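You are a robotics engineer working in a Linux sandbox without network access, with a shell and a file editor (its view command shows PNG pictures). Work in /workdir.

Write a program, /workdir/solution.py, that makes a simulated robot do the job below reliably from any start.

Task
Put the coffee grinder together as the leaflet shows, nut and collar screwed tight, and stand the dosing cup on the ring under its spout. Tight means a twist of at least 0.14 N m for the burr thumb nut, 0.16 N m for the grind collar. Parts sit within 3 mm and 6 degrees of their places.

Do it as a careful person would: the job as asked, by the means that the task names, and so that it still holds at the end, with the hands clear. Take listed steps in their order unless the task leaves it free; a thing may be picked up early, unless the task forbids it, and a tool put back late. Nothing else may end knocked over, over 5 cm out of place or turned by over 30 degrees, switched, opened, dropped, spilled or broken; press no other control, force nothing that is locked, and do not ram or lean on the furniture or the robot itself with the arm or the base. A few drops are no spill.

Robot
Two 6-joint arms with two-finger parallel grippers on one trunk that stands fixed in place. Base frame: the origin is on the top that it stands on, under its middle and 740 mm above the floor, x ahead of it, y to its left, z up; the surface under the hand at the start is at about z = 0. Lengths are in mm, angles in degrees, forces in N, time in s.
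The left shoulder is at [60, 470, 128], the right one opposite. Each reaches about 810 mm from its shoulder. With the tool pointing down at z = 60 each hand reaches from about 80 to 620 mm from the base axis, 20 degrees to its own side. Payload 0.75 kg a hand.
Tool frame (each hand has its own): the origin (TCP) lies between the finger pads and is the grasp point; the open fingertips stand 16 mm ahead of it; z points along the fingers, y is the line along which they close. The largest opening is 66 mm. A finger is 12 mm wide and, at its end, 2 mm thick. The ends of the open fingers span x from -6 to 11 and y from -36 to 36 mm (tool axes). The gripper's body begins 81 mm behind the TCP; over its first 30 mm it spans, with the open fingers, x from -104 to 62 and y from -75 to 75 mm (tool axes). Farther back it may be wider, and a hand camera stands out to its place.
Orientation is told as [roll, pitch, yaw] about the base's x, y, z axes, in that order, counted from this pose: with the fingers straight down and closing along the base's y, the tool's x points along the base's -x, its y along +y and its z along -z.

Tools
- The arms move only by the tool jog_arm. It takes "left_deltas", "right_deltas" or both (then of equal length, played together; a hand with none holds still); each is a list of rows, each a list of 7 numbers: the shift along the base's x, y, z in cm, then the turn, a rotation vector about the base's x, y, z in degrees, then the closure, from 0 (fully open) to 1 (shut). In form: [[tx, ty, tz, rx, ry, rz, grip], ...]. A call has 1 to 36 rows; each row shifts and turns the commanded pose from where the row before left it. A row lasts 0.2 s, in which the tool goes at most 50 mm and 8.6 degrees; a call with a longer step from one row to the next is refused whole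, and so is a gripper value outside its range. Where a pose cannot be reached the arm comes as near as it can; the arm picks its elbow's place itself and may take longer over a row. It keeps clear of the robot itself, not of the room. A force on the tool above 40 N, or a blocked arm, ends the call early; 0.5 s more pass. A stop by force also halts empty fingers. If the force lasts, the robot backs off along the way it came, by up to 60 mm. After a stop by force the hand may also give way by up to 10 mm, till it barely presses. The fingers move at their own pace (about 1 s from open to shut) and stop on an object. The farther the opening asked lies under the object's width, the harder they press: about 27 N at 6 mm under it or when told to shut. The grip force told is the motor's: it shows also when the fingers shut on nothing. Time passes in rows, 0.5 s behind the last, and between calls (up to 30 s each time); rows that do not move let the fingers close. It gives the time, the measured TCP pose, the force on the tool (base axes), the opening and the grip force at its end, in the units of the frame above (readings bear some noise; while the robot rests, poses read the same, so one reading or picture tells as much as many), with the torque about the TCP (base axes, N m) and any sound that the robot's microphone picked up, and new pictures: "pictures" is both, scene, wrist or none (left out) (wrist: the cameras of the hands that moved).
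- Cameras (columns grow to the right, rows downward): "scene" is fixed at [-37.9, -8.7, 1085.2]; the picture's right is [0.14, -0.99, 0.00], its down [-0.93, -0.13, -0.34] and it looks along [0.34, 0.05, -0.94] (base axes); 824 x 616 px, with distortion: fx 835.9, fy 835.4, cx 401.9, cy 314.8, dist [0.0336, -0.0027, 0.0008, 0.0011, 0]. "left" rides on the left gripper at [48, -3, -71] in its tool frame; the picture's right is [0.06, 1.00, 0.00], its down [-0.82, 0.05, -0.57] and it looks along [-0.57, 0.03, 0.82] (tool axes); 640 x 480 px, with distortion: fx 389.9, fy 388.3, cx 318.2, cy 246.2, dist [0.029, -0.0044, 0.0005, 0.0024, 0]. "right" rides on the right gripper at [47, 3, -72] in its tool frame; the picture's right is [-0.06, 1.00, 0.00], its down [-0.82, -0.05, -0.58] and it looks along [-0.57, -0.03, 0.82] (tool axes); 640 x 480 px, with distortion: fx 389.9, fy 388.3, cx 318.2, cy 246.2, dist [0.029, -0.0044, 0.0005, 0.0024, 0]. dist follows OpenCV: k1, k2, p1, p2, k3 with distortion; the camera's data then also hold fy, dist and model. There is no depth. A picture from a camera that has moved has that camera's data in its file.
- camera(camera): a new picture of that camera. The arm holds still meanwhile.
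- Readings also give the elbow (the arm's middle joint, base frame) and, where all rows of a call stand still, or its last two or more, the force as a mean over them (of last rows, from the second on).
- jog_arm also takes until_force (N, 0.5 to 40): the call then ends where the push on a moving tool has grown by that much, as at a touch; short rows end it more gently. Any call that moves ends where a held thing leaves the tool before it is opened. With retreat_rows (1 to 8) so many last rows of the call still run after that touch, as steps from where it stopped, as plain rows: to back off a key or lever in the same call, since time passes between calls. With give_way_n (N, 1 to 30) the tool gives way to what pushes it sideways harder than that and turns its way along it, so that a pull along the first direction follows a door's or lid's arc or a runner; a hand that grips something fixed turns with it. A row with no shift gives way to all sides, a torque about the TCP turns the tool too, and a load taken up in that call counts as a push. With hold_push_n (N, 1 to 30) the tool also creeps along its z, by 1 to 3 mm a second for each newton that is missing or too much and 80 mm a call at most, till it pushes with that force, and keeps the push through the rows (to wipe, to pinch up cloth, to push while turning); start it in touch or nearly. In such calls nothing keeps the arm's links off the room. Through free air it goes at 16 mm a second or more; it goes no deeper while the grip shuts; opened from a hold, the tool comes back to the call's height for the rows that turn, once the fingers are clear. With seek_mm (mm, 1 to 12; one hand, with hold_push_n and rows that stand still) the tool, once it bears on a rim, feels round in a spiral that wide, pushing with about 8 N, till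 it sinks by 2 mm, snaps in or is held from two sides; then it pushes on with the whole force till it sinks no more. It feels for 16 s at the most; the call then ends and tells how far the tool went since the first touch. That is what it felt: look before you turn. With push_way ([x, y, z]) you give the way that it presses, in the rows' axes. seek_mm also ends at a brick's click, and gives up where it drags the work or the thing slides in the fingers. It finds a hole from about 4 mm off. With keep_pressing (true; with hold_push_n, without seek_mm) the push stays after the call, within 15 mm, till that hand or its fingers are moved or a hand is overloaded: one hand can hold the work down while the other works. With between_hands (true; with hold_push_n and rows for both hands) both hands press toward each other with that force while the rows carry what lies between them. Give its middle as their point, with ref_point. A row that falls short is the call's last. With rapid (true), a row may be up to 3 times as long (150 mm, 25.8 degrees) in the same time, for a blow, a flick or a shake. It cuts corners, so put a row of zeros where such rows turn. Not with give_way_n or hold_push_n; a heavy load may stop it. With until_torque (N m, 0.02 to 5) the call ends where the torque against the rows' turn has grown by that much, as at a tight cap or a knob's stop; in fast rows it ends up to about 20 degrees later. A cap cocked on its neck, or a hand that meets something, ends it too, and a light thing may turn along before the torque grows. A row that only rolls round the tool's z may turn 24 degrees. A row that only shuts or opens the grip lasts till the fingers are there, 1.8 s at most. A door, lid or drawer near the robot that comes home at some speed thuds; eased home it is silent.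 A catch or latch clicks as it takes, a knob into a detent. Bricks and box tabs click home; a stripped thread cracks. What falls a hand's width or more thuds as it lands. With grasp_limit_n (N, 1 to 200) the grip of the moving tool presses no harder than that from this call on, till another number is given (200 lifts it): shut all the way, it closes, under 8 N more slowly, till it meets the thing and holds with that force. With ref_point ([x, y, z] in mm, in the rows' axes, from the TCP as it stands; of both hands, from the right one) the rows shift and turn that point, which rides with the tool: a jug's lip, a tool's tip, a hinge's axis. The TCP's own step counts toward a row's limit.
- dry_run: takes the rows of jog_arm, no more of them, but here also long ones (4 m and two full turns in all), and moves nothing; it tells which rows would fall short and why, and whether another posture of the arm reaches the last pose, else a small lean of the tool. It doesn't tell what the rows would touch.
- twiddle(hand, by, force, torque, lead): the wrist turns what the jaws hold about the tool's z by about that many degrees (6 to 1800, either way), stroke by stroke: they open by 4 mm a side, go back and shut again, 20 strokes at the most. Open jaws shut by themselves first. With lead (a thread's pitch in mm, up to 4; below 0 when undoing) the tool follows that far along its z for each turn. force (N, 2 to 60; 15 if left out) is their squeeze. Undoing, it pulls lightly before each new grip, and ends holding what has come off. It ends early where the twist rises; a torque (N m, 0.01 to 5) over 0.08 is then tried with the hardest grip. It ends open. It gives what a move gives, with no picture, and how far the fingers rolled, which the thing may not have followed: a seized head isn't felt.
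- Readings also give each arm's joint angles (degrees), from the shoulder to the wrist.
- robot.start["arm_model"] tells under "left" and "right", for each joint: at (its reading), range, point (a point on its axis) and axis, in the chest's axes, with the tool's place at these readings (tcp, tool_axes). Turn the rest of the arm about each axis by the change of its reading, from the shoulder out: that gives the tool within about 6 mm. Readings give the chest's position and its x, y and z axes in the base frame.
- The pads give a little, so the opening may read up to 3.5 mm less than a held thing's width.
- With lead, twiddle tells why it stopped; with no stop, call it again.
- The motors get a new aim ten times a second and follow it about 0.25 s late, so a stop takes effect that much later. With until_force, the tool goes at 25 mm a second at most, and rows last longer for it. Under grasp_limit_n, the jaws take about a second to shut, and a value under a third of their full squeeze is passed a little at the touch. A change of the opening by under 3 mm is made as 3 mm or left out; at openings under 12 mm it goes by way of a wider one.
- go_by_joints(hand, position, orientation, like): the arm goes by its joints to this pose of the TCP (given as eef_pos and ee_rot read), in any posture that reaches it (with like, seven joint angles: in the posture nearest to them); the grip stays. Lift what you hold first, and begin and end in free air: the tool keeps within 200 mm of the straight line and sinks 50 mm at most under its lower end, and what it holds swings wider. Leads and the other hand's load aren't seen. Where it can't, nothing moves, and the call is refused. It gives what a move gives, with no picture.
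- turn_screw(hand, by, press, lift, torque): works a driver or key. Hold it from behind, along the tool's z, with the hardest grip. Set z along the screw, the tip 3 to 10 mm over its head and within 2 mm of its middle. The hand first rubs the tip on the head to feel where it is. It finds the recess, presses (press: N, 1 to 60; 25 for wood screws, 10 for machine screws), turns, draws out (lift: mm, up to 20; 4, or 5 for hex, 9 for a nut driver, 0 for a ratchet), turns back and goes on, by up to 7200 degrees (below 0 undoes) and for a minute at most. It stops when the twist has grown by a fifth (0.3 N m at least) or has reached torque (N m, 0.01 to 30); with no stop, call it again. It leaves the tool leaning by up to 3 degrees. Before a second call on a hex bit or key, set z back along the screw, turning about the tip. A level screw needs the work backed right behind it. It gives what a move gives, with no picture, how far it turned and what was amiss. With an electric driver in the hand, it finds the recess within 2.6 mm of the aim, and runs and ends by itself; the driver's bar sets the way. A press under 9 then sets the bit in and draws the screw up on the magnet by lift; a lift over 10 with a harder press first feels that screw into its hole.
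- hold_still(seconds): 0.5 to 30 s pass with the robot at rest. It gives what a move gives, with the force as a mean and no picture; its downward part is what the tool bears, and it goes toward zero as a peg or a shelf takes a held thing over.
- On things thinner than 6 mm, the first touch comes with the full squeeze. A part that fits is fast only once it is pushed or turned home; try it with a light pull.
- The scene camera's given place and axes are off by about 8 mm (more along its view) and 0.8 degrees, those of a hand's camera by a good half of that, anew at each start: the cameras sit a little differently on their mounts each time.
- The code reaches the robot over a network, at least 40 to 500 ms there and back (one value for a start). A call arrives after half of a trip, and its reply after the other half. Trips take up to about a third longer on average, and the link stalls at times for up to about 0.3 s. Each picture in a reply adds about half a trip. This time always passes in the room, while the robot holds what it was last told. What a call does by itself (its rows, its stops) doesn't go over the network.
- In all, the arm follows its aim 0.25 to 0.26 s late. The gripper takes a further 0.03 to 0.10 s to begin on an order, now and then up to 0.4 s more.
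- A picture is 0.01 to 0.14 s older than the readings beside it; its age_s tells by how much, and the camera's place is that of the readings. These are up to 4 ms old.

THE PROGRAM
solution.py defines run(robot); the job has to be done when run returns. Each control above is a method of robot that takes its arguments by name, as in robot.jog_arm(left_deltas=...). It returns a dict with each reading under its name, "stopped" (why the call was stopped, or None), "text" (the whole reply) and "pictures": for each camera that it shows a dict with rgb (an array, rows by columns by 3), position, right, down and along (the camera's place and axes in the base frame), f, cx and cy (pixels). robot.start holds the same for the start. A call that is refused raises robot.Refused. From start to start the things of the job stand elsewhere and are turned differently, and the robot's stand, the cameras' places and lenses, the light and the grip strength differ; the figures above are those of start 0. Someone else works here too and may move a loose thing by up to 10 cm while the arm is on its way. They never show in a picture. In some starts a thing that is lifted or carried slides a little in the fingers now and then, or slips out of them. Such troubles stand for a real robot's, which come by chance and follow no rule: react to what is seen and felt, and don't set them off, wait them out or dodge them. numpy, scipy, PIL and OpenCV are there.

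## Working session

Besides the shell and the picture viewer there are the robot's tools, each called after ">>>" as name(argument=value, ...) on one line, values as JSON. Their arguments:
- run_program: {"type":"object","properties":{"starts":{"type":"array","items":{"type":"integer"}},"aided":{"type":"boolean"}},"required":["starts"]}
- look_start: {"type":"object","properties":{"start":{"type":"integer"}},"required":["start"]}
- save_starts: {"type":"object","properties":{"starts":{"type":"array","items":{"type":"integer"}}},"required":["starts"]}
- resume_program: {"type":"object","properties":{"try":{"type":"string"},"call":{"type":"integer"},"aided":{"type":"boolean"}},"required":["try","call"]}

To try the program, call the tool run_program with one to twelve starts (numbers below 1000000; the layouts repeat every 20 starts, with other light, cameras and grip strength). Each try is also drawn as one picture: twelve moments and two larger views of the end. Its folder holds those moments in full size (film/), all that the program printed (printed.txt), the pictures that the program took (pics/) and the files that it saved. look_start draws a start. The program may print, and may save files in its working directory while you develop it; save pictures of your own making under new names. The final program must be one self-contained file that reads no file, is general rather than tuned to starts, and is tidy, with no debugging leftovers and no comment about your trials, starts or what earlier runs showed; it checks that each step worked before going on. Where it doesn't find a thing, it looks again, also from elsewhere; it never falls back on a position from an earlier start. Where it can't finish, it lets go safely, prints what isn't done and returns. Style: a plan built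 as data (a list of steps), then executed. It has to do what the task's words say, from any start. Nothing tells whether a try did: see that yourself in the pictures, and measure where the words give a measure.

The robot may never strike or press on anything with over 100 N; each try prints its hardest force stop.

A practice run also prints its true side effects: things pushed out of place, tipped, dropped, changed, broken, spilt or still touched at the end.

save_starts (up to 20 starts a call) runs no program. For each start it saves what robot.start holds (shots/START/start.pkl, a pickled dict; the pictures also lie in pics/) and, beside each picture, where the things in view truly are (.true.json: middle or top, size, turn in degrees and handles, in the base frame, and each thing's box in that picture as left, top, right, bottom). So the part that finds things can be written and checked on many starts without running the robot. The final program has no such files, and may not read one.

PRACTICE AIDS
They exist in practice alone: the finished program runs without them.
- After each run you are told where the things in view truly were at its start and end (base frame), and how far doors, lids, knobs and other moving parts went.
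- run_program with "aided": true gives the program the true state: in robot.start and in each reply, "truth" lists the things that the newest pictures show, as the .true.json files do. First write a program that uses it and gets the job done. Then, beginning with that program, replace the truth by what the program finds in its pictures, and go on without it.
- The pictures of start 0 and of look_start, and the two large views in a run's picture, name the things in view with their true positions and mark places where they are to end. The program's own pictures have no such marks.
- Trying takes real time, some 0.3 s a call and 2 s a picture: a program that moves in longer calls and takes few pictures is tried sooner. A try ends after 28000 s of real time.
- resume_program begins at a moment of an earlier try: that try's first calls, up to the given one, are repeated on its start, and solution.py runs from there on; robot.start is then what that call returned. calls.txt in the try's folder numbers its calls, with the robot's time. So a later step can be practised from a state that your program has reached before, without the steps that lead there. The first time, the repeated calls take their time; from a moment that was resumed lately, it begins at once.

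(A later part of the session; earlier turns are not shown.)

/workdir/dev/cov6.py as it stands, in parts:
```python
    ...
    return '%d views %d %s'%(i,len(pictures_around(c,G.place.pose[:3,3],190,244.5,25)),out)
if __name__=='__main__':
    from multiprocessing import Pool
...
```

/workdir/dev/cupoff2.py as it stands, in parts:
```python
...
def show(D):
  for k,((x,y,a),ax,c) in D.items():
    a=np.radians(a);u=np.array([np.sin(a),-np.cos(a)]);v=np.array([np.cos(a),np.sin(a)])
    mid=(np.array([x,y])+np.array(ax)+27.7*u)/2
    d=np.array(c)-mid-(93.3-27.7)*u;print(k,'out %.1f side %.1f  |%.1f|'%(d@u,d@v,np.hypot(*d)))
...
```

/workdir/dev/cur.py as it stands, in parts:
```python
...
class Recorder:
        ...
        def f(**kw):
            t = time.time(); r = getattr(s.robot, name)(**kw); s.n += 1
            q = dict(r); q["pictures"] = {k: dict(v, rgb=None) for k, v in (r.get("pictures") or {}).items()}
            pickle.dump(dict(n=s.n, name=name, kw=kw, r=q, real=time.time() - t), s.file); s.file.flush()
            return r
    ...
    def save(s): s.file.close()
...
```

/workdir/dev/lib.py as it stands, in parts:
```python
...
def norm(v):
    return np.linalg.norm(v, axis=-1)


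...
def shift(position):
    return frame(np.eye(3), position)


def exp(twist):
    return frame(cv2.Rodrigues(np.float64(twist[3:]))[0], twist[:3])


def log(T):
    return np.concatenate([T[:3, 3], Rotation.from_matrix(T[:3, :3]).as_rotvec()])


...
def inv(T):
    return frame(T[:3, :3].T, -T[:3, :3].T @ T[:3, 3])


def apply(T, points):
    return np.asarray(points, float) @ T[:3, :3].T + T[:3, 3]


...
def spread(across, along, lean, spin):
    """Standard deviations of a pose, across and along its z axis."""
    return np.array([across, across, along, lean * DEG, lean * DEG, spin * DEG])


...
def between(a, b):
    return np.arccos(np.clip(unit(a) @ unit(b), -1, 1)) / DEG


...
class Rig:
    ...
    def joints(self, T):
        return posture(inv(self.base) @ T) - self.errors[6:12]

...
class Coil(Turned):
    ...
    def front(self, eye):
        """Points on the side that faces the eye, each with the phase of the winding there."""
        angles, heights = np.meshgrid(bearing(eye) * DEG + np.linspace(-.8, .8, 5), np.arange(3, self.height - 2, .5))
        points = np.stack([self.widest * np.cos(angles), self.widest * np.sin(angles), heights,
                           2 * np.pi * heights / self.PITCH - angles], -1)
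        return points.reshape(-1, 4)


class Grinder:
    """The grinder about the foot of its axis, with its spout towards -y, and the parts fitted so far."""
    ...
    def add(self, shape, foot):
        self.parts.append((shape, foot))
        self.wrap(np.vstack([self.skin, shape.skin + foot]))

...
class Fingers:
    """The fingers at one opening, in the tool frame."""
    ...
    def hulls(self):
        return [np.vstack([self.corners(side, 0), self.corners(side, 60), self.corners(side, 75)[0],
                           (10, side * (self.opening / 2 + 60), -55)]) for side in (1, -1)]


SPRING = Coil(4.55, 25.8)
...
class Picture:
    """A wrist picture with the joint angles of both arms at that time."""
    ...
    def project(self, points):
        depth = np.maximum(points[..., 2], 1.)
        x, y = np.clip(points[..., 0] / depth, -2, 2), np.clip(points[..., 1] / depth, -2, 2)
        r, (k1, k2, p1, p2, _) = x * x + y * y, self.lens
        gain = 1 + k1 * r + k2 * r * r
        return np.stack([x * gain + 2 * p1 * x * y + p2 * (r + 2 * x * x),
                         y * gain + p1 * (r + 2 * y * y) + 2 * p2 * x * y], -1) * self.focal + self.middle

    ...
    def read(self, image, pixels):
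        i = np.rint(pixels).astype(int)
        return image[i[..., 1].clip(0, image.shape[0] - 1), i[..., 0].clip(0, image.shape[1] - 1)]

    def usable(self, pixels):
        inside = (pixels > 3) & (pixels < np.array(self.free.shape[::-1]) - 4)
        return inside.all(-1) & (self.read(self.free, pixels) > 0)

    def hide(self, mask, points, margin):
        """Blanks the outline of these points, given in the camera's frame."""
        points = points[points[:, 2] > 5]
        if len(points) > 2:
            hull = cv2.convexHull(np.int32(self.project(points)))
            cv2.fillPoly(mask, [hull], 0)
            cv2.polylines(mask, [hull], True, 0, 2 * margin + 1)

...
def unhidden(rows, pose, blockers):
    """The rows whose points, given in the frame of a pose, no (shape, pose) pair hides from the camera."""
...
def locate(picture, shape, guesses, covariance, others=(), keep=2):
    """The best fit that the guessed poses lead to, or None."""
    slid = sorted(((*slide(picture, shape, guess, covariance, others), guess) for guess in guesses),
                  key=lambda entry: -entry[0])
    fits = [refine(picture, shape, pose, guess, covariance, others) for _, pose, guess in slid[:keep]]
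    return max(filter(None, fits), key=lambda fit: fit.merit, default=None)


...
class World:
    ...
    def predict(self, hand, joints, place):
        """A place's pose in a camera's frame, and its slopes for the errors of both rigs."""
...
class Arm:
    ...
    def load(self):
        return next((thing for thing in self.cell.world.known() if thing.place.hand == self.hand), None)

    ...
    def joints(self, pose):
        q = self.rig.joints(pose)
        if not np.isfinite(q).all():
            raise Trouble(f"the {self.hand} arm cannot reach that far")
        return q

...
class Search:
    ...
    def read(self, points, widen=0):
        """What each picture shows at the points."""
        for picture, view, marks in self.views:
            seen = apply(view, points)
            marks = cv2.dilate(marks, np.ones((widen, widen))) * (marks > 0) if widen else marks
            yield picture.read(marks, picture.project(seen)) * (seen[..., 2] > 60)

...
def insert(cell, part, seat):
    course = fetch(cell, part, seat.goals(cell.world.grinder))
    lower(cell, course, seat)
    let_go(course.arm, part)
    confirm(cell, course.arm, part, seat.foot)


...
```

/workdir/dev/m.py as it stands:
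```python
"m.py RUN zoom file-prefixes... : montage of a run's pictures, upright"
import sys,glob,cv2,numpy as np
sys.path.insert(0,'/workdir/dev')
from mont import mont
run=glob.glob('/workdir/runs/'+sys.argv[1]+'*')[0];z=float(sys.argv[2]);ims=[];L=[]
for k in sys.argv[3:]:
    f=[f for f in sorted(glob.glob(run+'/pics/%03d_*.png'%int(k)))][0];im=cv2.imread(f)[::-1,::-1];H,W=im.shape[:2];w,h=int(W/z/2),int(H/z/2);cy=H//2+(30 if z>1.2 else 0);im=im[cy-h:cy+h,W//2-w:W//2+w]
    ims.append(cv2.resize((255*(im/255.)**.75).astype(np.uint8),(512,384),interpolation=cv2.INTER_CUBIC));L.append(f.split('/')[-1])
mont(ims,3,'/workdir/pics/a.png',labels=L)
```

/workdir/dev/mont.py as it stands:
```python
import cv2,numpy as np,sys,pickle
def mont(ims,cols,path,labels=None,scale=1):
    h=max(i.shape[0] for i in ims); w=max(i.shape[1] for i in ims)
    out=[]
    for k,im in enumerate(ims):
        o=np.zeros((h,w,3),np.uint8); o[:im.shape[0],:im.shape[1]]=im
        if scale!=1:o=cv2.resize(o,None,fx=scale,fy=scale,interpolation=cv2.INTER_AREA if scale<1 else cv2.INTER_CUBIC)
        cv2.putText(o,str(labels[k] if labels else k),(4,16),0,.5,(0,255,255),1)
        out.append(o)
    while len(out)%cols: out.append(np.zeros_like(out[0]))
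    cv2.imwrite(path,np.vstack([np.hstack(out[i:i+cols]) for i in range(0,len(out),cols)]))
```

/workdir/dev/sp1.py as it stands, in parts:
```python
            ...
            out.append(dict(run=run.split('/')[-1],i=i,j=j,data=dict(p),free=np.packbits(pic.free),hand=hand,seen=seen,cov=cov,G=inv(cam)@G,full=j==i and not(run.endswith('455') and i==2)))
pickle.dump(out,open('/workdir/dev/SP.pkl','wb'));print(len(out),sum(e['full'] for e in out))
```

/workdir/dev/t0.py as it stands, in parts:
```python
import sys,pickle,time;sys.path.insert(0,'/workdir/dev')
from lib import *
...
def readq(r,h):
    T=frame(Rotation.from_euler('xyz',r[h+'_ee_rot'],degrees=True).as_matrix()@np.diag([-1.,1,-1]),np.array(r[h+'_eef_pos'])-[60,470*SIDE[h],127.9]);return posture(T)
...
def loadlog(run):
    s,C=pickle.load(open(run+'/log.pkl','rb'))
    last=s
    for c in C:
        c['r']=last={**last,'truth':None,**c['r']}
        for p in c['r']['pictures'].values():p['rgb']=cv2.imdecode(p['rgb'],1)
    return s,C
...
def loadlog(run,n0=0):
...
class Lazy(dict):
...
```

```bash
cd /workdir && cat > dev/sp2.py <<'E'
import sys,os,pickle;sys.path.insert(0,'/workdir/dev');os.chdir('/tmp')
from t0 import *
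import lib
D=pickle.load(open('/workdir/dev/SP.pkl','rb'))
def pic(e):
    p=Picture(Lazy(e['data']),e['hand'],None);p.free=np.unpackbits(e['free']).reshape(480,640);return p
def others(e):
    g=Grinder()
    for j in range(e['i']+1):
        if j!=e['j']:g.add(SPRING,Grinder.POCKETS[j]+Grinder.POCKET_FLOOR*Z)
    return [(g,e['G'])]
if __name__=='__main__':
  R=[]
  for e in D:
    p=pic(e);o=others(e);f=locate(p,SPRING,[e['seen']],e['cov'],o);pose=f.pose if f else e['seen']
    points=unhidden(SPRING.front(inv(pose)[:3,3]),pose,o);px=p.project(apply(pose,points[:,:3]));u=p.usable(px)
    pitch=norm(np.subtract(*p.project(apply(pose,[SPRING.centre,SPRING.centre+SPRING.PITCH*Z]))))
    w=np.tanh(5*p.read(p.texture,px));amp=abs((w*np.exp(1j*points[:,3]))[u].mean()) if u.any() else 0
    eye=inv(pose)[:3,3]-[0,0,20]
    R.append((e['full'],f.support if f else 0,f.count if f else 0,pitch,u.sum(),amp,abs(w[u]).mean() if u.any() else 0,between(eye,Z),norm(eye)));e['pose']=pose
  R=np.array(R,float);pickle.dump((D,R),open('/workdir/dev/SP2.pkl','wb'))
  for k in (1,0):
    print('full' if k else 'empty','support count pitch usable amp energy angle dist');print(np.percentile(R[R[:,0]==k,1:],[0,2,10,50,90,98,100],axis=0))
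  print([(D[i]['run'],D[i]['i'],D[i]['j'],R[i,1:]) for i in np.flatnonzero((R[:,0]==0)&(R[:,1]>.5))])
E
python3 dev/sp2.py 2>&1 | sed 's/), (/\n/g'
```

```text
full support count pitch usable amp energy angle dist
[[  0.5   12.     3.88  25.     0.02   0.23  25.38 108.85]
 [  0.54  20.78   4.14  69.34   0.06   0.27  26.21 110.16]
 [  0.61  30.     4.85 106.9    0.1    0.34  29.23 114.67]
 [  0.73  33.5    6.07 126.5    0.17   0.45  38.9  124.93]
 [  0.8   42.     8.02 191.1    0.28   0.54  58.19 139.32]
 [  0.82  48.44   9.61 210.     0.33   0.58  63.14 161.3 ]
 [  0.83  56.    11.24 210.     0.36   0.61  69.9  171.8 ]]
empty support count pitch usable amp energy angle dist
[[  0.     0.     2.59   0.     0.     0.     9.44  86.62]
 [  0.     0.     2.85   0.     0.     0.    11.91  95.48]
 [  0.14  14.1    4.12  11.     0.01   0.12  19.2  100.35]
 [  0.26  34.     6.07 140.5    0.03   0.3   44.43 130.86]
 [  0.61  56.     8.   210.     0.1    0.49  58.48 152.65]
 [  0.84  56.     9.5  210.     0.13   0.56  68.49 166.25]
 [  0.88  56.    10.12 210.     0.28   0.69  69.61 195.8 ]]
[('034_start68', 0, 1, array([  0.71,  42.  ,   3.41, 164.  ,   0.01,   0.36,  15.8 , 102.  ])
'034_start68', 0, 2, array([  0.67,  36.  ,   4.12, 126.  ,   0.01,   0.39,  19.04, 102.3 ])
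'039_start104', 0, 1, array([  0.56,  29.  ,   3.01,  57.  ,   0.03,   0.24,  14.53, 115.68])
'039_start104', 0, 2, array([ 0.88, 15.  ,  3.16,  0.  ,  0.  ,  0.  , 11.99, 98.92])
'051_start221', 1, 2, array([  0.57,  19.  ,   5.8 ,  45.  ,   0.09,   0.47,  49.45, 150.49])
'051_start224', 0, 1, array([  0.55,  29.  ,   2.96,  43.  ,   0.03,   0.4 ,  14.5 , 119.09])
'051_start224', 0, 2, array([  0.86,  18.  ,   3.  ,   0.  ,   0.  ,   0.  ,  11.53, 100.55])
'051_start224', 1, 2, array([  0.53,  56.  ,   4.16, 210.  ,   0.03,   0.29,  22.05, 117.82])
'051_start227', 0, 1, array([ 0.84, 18.  ,  2.84,  0.  ,  0.  ,  0.  , 10.6 , 96.66])
'051_start227', 0, 2, array([  0.79,  21.  ,   3.19,   4.  ,   0.28,   0.62,  14.79, 113.07])
'051_start239', 0, 1, array([ 0.84, 20.  ,  2.59,  0.  ,  0.  ,  0.  ,  9.44, 95.76])
'051_start239', 0, 2, array([  0.82,  25.  ,   3.22,   9.  ,   0.12,   0.53,  13.44, 103.5 ])
'072_start441', 0, 2, array([  0.5 ,  33.  ,   5.83,  21.  ,   0.1 ,   0.47,  49.69, 151.14])
'072_start441', 1, 2, array([  0.62,  24.  ,   5.43,  97.  ,   0.09,   0.49,  49.59, 161.85])
'072_start443', 0, 1, array([  0.62,  13.  ,   5.02,  32.  ,   0.03,   0.28,  37.17, 154.26])
'072_start446', 0, 2, array([  0.69,  23.  ,   7.96,   9.  ,   0.08,   0.15,  32.25, 102.77])
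'072_start448', 0, 1, array([  0.66,  32.  ,   2.78, 123.  ,   0.01,   0.37,  12.86, 105.51])
'072_start448', 0, 2, array([  0.67,  27.  ,   3.13,  85.  ,   0.03,   0.51,  15.4 , 111.78])
'072_start449', 1, 2, array([  0.75,  20.  ,   2.85,   0.  ,   0.  ,   0.  ,  12.47, 105.81])
'072_start455', 0, 2, array([  0.51,  31.  ,   8.88, 109.  ,   0.13,   0.41,  39.51, 103.24])
'072_start455', 1, 2, array([  0.55,  28.  ,   6.42, 103.  ,   0.1 ,   0.69,  62.54, 162.38])
'072_start455', 2, 2, array([  0.62,  17.  ,   5.86,   2.  ,   0.1 ,   0.1 ,  43.41, 143.81]))]
```

```bash
cd /workdir && cat > dev/sp3.py <<'E'
from sp2 import *
D,R=pickle.load(open('/workdir/dev/SP2.pkl','rb'))
I=[i for i in np.flatnonzero((R[:,0]==0)&(R[:,1]>.5)&(R[:,3]>4.5))][-6:]+list(np.flatnonzero(R[:,0]==1)[np.argsort(R[R[:,0]==1,5])[:6]])
ims=[]
for i in I:
    e=D[i];p=pic(e);im=show(p,SPRING,e['pose'],others(e),size=300);ims.append(im)
mont(ims,6,'/workdir/pics/a.png',labels=['%s %d%d s%.2f a%.2f u%d'%(D[i]['run'][9:],D[i]['i'],D[i]['j'],R[i,1],R[i,5],R[i,4]) for i in I])
E
cd dev && python3 sp3.py
```

```text
(no output)
```

View /workdir/pics/a.png

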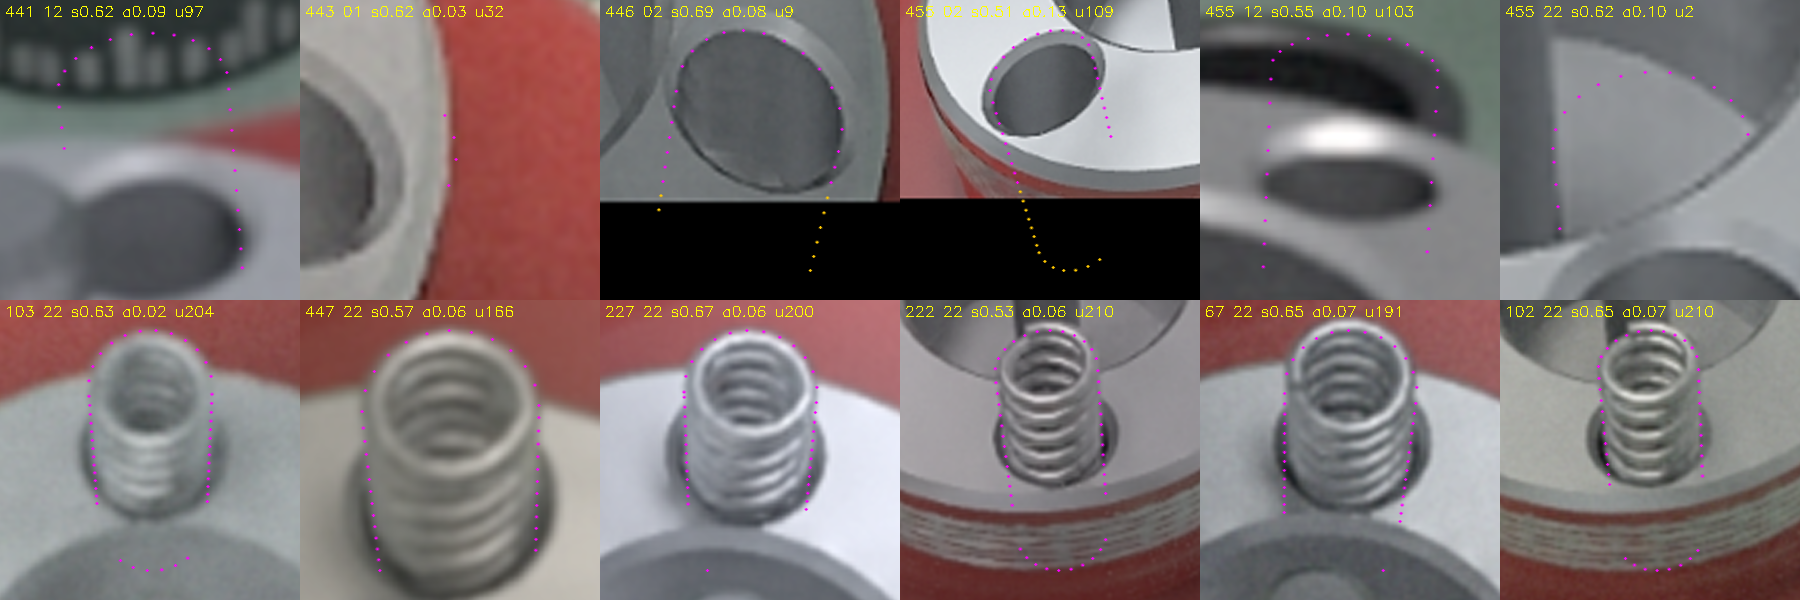

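```bash
cd /workdir && cat > dev/sp4.py <<'E'
from sp2 import *
def stats(p,pose,o):
    points=unhidden(SPRING.front(inv(pose)[:3,3]),pose,o);px=p.project(apply(pose,points[:,:3]));u=p.usable(px)
    pitch=norm(np.subtract(*p.project(apply(pose,[SPRING.centre,SPRING.centre+SPRING.PITCH*Z]))))
    points,px=points[u],px[u]
    if len(points)<10:return [pitch,len(points),0,0,0,0]
    t=p.read(p.texture,px);w=np.tanh(5*t);ph=np.exp(1j*points[:,3])
    amp=abs((w*ph).mean());coh=abs(((w-w.mean())*ph).mean())/w.std()
    halves=[((w-w.mean())*ph)[s].mean() for s in np.array_split(np.argsort(points[:,2]),2)];d=sum(halves)/abs(sum(halves))
    thirds=[((w-w.mean())*ph)[s].mean() for s in np.array_split(np.argsort(points[:,2]),3)]
    return [pitch,len(points),amp,coh,min((h/d).real for h in halves),min((h/d).real for h in thirds)]
if __name__=='__main__':
  R=np.array([[e['full']]+stats(pic(e),e['seen'],others(e)) for e in D]);ok=(R[:,1]>4.5)&(R[:,2]>50)
  for k in (1,0):
    print('full' if k else 'empty',(R[:,0]==k).sum(),(ok&(R[:,0]==k)).sum(),'pitch usable amp coh half third');print(np.percentile(R[ok&(R[:,0]==k),1:],[0,2,10,50,90,98,100],axis=0))
  print([R[i] for i,e in enumerate(D) if e['run'].endswith('455') and e['i']==2])
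E
cd dev && python3 sp4.py
```

```text
full 140 130 pitch usable amp coh half third
[[  4.55  52.     0.08   0.15   0.06  -0.02]
 [  4.6   79.74   0.09   0.19   0.07   0.02]
 [  5.52 115.     0.16   0.29   0.12   0.07]
 [  6.08 125.     0.23   0.43   0.21   0.18]
 [  7.83 125.     0.32   0.54   0.3    0.27]
 [  9.44 134.     0.37   0.59   0.34   0.33]
 [ 10.49 134.     0.4    0.61   0.38   0.37]]
empty 142 117 pitch usable amp coh half third
[[  4.66  56.     0.01   0.01  -0.11  -0.14]
 [  4.95  59.32   0.01   0.03  -0.08  -0.13]
 [  5.43  69.     0.02   0.06  -0.04  -0.08]
 [  6.1  119.     0.05   0.12   0.01  -0.02]
 [  7.54 125.     0.08   0.18   0.06   0.01]
 [  8.62 134.     0.11   0.23   0.09   0.03]
 [  9.97 134.     0.15   0.27   0.11   0.03]]
[array([  0.  ,   6.92, 124.  ,   0.08,   0.19,   0.01,  -0.01])]
```

```bash
cd /workdir && cat > dev/sp5.py <<'E'
"side views (line-up by the other arm) of the springs in their pockets"
from sp4 import *
import glob,re,t0
out=[]
for run in sorted(glob.glob('/workdir/runs/072_*')+glob.glob('/workdir/runs/051_*')+glob.glob('/workdir/runs/039_*')+glob.glob('/workdir/runs/034_*')):
    s,C=t0.loadlog(run);K=dict(re.findall(r'KEPT (s\d+) call (\d+)',open(run+'/log.txt').read()))
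    if 's6' not in K:continue
    W=pickle.load(open(run+'/s6.pkl','rb')).world;M=sys.modules[type(W).__module__];row=[]
    for S in W.sights:
        if not isinstance(S.place.shape,M.Grinder):continue
        n=[n for n,c in enumerate(C[:int(K['s6'])]) if S.hand in c['r']['pictures'] and abs(readq(c['r'],S.hand)-S.joints[S.hand]).max()<1e-6]
        if not n:continue
        n=n[0]+1;r=C[n-1]['r'];G=W.predict(S.hand,S.joints,S.place)[0];eye=inv(G)[:3,3]-[0,0,153]
        if not(150<norm(eye)<290) or r[S.hand+'_width']<60:continue
        done=sum(n>int(K[k]) for k in('s3','s4','s5'));p=Picture(r['pictures'][S.hand],S.hand,None)
        for hull in Fingers(66).hulls():p.hide(p.free,apply(inv(W.rigs[S.hand].mount),hull),4)
        for j in range(3):
            g=Grinder()
            for k in range(done):
                if k!=j:g.add(SPRING,Grinder.POCKETS[k]+Grinder.POCKET_FLOOR*Z)
            full=j<done and not(run.endswith('455') and j==2)
            out.append([full]+stats(p,G@shift(Grinder.POCKETS[j]+Grinder.POCKET_FLOOR*Z),[(g,G)])+[norm(eye),between(eye,Z),int(run.split('start')[1])])
R=np.array(out);np.save('/workdir/dev/SP5.npy',R);ok=(R[:,1]>4.5)&(R[:,2]>50)
for k in (1,0):
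    print('full' if k else 'empty',(R[:,0]==k).sum(),(ok&(R[:,0]==k)).sum(),'pitch usable amp coh half third');print(np.percentile(R[ok&(R[:,0]==k),1:-1],[0,2,10,50,90,98,100],axis=0))
print([(int(s),round(float((R[m,6]>.06).mean()),1),int(m.sum())) for s in np.unique(R[:,-1]) if (m:=ok&(R[:,0]==1)&(R[:,-1]==s)).any()])
E
cd dev && python3 sp5.py
```

```text
full 301 247 pitch usable amp coh half third
[[  4.51  53.     0.03   0.05  -0.11  -0.18 150.4   45.  ]
 [  4.52  63.     0.07   0.11   0.01  -0.07 162.94  61.4 ]
 [  4.68  99.6    0.11   0.2    0.05   0.   200.86  65.28]
 [  5.28 110.     0.2    0.37   0.16   0.13 226.07  74.75]
 [  6.11 115.     0.28   0.47   0.26   0.23 232.22  77.61]
 [  6.63 115.     0.34   0.53   0.31   0.3  247.22  78.32]
 [  7.5  119.     0.42   0.59   0.41   0.4  249.08  78.66]]
empty 1352 517 pitch usable amp coh half third
[[  4.58  58.     0.01   0.02  -0.16  -0.23 150.4   45.  ]
 [  4.61  69.     0.04   0.06  -0.08  -0.14 170.91  62.72]
 [  4.75 110.     0.07   0.12  -0.05  -0.08 202.05  75.21]
 [  5.19 110.     0.11   0.2   -0.01  -0.01 226.54  76.86]
 [  5.91 110.     0.17   0.28   0.07   0.05 232.22  77.82]
 [  6.3  115.     0.22   0.37   0.16   0.13 244.77  78.66]
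 [  9.5  125.     0.34   0.5    0.25   0.28 250.72  79.53]]
[(66, 0.8, 5), (67, 0.4, 5), (68, 0.2, 4), (69, 1.0, 6), (71, 1.0, 7), (72, 0.2, 5), (73, 1.0, 5), (76, 0.8, 4), (77, 0.9, 7), (78, 0.7, 6), (79, 0.5, 4), (100, 0.6, 5), (101, 0.6, 5), (102, 0.7, 6), (103, 1.0, 3), (104, 1.0, 6), (105, 0.7, 7), (106, 0.6, 5), (110, 0.4, 5), (113, 0.8, 5), (114, 1.0, 3), (115, 0.8, 6), (117, 0.9, 8), (221, 0.6, 5), (222, 1.0, 7), (224, 0.8, 5), (227, 0.8, 4), (229, 0.8, 5), (231, 0.8, 6), (232, 0.2, 5), (233, 0.8, 5), (234, 1.0, 4), (235, 0.9, 10), (236, 0.6, 5), (239, 0.2, 4), (440, 1.0, 5), (441, 0.8, 4), (443, 1.0, 6), (445, 0.7, 6), (446, 0.6, 5), (447, 0.8, 4), (448, 0.6, 5), (449, 0.5, 6), (450, 0.6, 5), (453, 1.0, 5), (454, 1.0, 4), (455, 1.0, 5)]
```

```bash
cd /workdir && cat > dev/sp6.py <<'E'
from sp4 import *
import glob,re,t0
lib.winding=lambda *a:1
def both(p,pose,o):
    f=locate(p,SPRING,[pose],np.diag(spread(.5,.5,2,.01)**2),o)
    q=f.pose if f else pose
    return stats(p,q,o)+[f.support if f else 0,f.count if f else 0]
out=[[e['full']]+both(pic(e),e['seen'],others(e))+[0,int(e['run'].split('start')[1])] for e in D]
for run in sorted(glob.glob('/workdir/runs/072_*')+glob.glob('/workdir/runs/051_*')+glob.glob('/workdir/runs/039_*')+glob.glob('/workdir/runs/034_*')):
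    s,C=t0.loadlog(run);K=dict(re.findall(r'KEPT (s\d+) call (\d+)',open(run+'/log.txt').read()))
    if 's6' not in K:continue
    W=pickle.load(open(run+'/s6.pkl','rb')).world;M=sys.modules[type(W).__module__];row=[]
    for S in W.sights:
        if not isinstance(S.place.shape,M.Grinder):continue
        n=[n for n,c in enumerate(C[:int(K['s6'])]) if S.hand in c['r']['pictures'] and abs(readq(c['r'],S.hand)-S.joints[S.hand]).max()<1e-6]
        if not n:continue
        n=n[0]+1;r=C[n-1]['r'];G=W.predict(S.hand,S.joints,S.place)[0];eye=inv(G)[:3,3]-[0,0,153]
        if not(150<norm(eye)<240) or r[S.hand+'_width']<60:continue
        done=sum(n>int(K[k]) for k in('s3','s4','s5'));p=Picture(r['pictures'][S.hand],S.hand,None)
        for hull in Fingers(66).hulls():p.hide(p.free,apply(inv(W.rigs[S.hand].mount),hull),4)
        for j in range(3):
            g=Grinder()
            for k in range(done):
                if k!=j:g.add(SPRING,Grinder.POCKETS[k]+Grinder.POCKET_FLOOR*Z)
            full=j<done and not(run.endswith('455') and j==2)
            out.append([full]+both(p,G@shift(Grinder.POCKETS[j]+Grinder.POCKET_FLOOR*Z),[(g,G)])+[1,int(run.split('start')[1])])
R=np.array(out);np.save('/workdir/dev/SP6.npy',R)
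E
cd dev && time python3 sp6.py && python3 - <<'E'
import numpy as np
np.set_printoptions(precision=2,suppress=True,linewidth=190)
R=np.load('SP6.npy')
for side in (0,1):
  for k in (1,0):
    m=(R[:,0]==k)&(R[:,-2]==side);ok=m&(R[:,1]>4.5)&(R[:,2]>40)
    S=np.c_[R[:,1:9],R[:,7]+R[:,6],R[:,7]+R[:,3],R[:,7]+2*R[:,6]]
    print('side' if side else 'first','full' if k else 'empty',m.sum(),ok.sum(),'pitch usable amp coh half third trust count t+third t+amp t+2third');print(np.percentile(S[ok],[0,2,10,50,90,98,100],axis=0))
E
```

```text
first full 140 129 pitch usable amp coh half third trust count t+third t+amp t+2third
[[  4.54  69.     0.09   0.21   0.03  -0.15   0.51  22.     0.64   0.74   0.51]
 [  4.65  81.28   0.13   0.24   0.09   0.02   0.58  29.     0.71   0.79   0.75]
 [  5.27 106.8    0.15   0.31   0.13   0.07   0.65  30.     0.77   0.85   0.84]
 [  5.96 116.     0.24   0.43   0.21   0.17   0.73  33.     0.9    0.96   1.05]
 [  7.75 129.2    0.32   0.53   0.29   0.28   0.79  35.     1.02   1.07   1.28]
 [  9.4  145.     0.34   0.56   0.33   0.31   0.81  37.     1.08   1.1    1.37]
 [ 10.36 146.     0.38   0.59   0.35   0.33   0.82  38.     1.11   1.17   1.43]]
first empty 142 119 pitch usable amp coh half third trust count t+third t+amp t+2third
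[[  4.63  41.     0.     0.    -0.1   -0.27   0.13  14.    -0.01   0.19  -0.28]
 [  4.84  47.72   0.     0.03  -0.06  -0.14   0.16  16.     0.09   0.24  -0.04]
 [  5.14  66.     0.02   0.04  -0.03  -0.09   0.23  19.8    0.19   0.28   0.13]
 [  6.   111.     0.05   0.12   0.01  -0.02   0.33  31.     0.32   0.38   0.28]
 [  7.52 137.     0.1    0.2    0.06   0.02   0.47  35.     0.44   0.52   0.44]
 [  8.66 145.92   0.13   0.25   0.1    0.06   0.61  36.     0.59   0.69   0.59]
 [ 10.01 161.     0.15   0.26   0.13   0.09   0.63  37.     0.66   0.75   0.68]]
side full 256 238 pitch usable amp coh half third trust count t+third t+amp t+2third
[[  4.52  42.     0.04   0.04  -0.12  -0.21   0.     0.     0.08   0.2    0.16]
 [  4.6   42.     0.06   0.1   -0.    -0.08   0.58  13.     0.64   0.76   0.58]
 [  4.71  82.     0.11   0.2    0.06   0.01   0.64  25.     0.72   0.82   0.77]
 [  5.3  110.     0.19   0.35   0.15   0.12   0.76  29.     0.86   0.94   0.97]
 [  6.1  119.     0.28   0.46   0.25   0.23   0.84  31.     0.99   1.05   1.21]
 [  6.51 130.     0.33   0.53   0.31   0.29   0.88  32.     1.11   1.14   1.38]
 [  7.54 136.     0.43   0.61   0.41   0.4    0.89  33.     1.2    1.23   1.6 ]]
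side empty 557 502 pitch usable amp coh half third trust count t+third t+amp t+2third
[[  4.5   43.     0.     0.01  -0.16  -0.27   0.     0.    -0.08   0.02  -0.15]
 [  4.61  47.02   0.02   0.05  -0.09  -0.16   0.     0.     0.     0.11  -0.03]
 [  4.71  80.     0.05   0.1   -0.05  -0.09   0.11  21.     0.1    0.22   0.08]
 [  5.18 110.     0.11   0.2   -0.    -0.02   0.45  29.     0.4    0.56   0.36]
 [  5.9  130.     0.18   0.29   0.09   0.04   0.6   32.     0.6    0.75   0.63]
 [  6.29 145.98   0.24   0.4    0.17   0.14   0.7   34.98   0.77   0.87   0.91]
 [  9.54 164.     0.35   0.52   0.26   0.26   0.81  37.     1.05   1.14   1.31]]
real	0m46.098s
user	0m44.050s
sys	0m2.142s
```

```bash
cd /workdir && cp -r src src_s14 && cat dev/ed.py && cat src/10_geometry.py | sed -n 1,60p && sed -n '/^def fetch/,/^# ----/p' src/70_skills.py && ls runs/072_start455/pics | grep png | sort -n | awk -F_ '$1>261 && $1<330' | tr '\n' ' '; python3 dev/m.py 072_start455 1.3 282 284 287 291 300 304 2>&1 | tail -1
```

```text
def sub(f,a,b):
    f='/workdir/src/'+f+('' if f.endswith('.py') else '.py') if '/' not in f else f
    s=open(f).read();assert s.count(a)==1,(f,s.count(a),a);open(f,'w').write(s.replace(a,b))
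def cut(f,start,end,b):
    "replaces from start up to (not including) end; end None = to the file's end"
    f='/workdir/src/'+f+('' if f.endswith('.py') else '.py') if '/' not in f else f
    s=open(f).read();assert s.count(start)==1,(f,s.count(start),start);i=s.index(start);j=len(s) if end is None else s.index(end,i+1);open(f,'w').write(s[:i]+b+s[j:])
"""Assembles the coffee grinder with two arms and their wrist cameras.

Edge models of the things are fitted to the pictures. One least-squares map holds the places
of the things and the errors of the arms and cameras. PLAN, at the end, lists the steps.
Lengths are in mm, joint angles in radians, other angles in degrees.
"""
from contextlib import suppress
from copy import copy
from dataclasses import dataclass, field
from functools import cached_property, partial
from itertools import product
from operator import itemgetter

import cv2
import numpy as np
from scipy.linalg import block_diag
from scipy.spatial.transform import Rotation

DEG = np.pi / 180
X, Y, Z = np.eye(3)


class Trouble(Exception):
    """A step, or one try at it, did not work."""


MISHAPS = Trouble, ValueError, cv2.error


# ---------------------------------------------------------------- rigid motions

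def norm(v):
    return np.linalg.norm(v, axis=-1)


def unit(v):
    return v / np.maximum(norm(v), 1e-9)[..., None]


def frame(rotation, position):
    T = np.eye(4)
    T[:3, :3], T[:3, 3] = rotation, position
    return T


def shift(position):
    return frame(np.eye(3), position)


def exp(twist):
    return frame(cv2.Rodrigues(np.float64(twist[3:]))[0], twist[:3])


def log(T):
    return np.concatenate([T[:3, 3], Rotation.from_matrix(T[:3, :3]).as_rotvec()])


def turn(axis, degrees):
    return exp(np.r_[0, 0, 0, axis * degrees * DEG])

def fetch(cell, part, goals):
    """Gets a part into a hand that can bring it to one of the goals, by way of the table if need be."""
    for _ in range(4):
        recover_place(cell, part)
        if not part.place.hand:
            part.righting = len(part.handles) > 1 and not upright(part.place.pose)
            choices = [] if part.righting else goals, *table_goals(cell.world, part)
            grasp = next(filter(None, (choose_grasp(cell, part, some) for some in choices)), None)
            if grasp is None:
                make_room(cell, part)
                continue
            pick(cell, part, grasp)
        arm = cell.arms[part.place.hand]
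        effort, course = best_course(arm, part, inv(part.place.pose), goals)
        if np.isfinite(effort) and not part.righting:
            return course
        set_down(arm, part)
    raise Trouble(f"neither hand can bring the {part.name} to its place")


# ---------------------------------------------------------------- fitting parts
264_right.png 266_right.png 268_right.png 273_right.png 275_right.png 279_right.png 281_right.png 283_right.png 286_left.png 290_right.png 302_right.png 307_right.png 309_right.png 311_right.png 313_right.png 318_right.png 320_right.png 324_right.png 326_right.png 328_right.png IndexError: list index out of range
```

```bash
cd /workdir && python3 dev/m.py 072_start455 1.0 283 286 290 302 307 326
```

```text
(no output)
```

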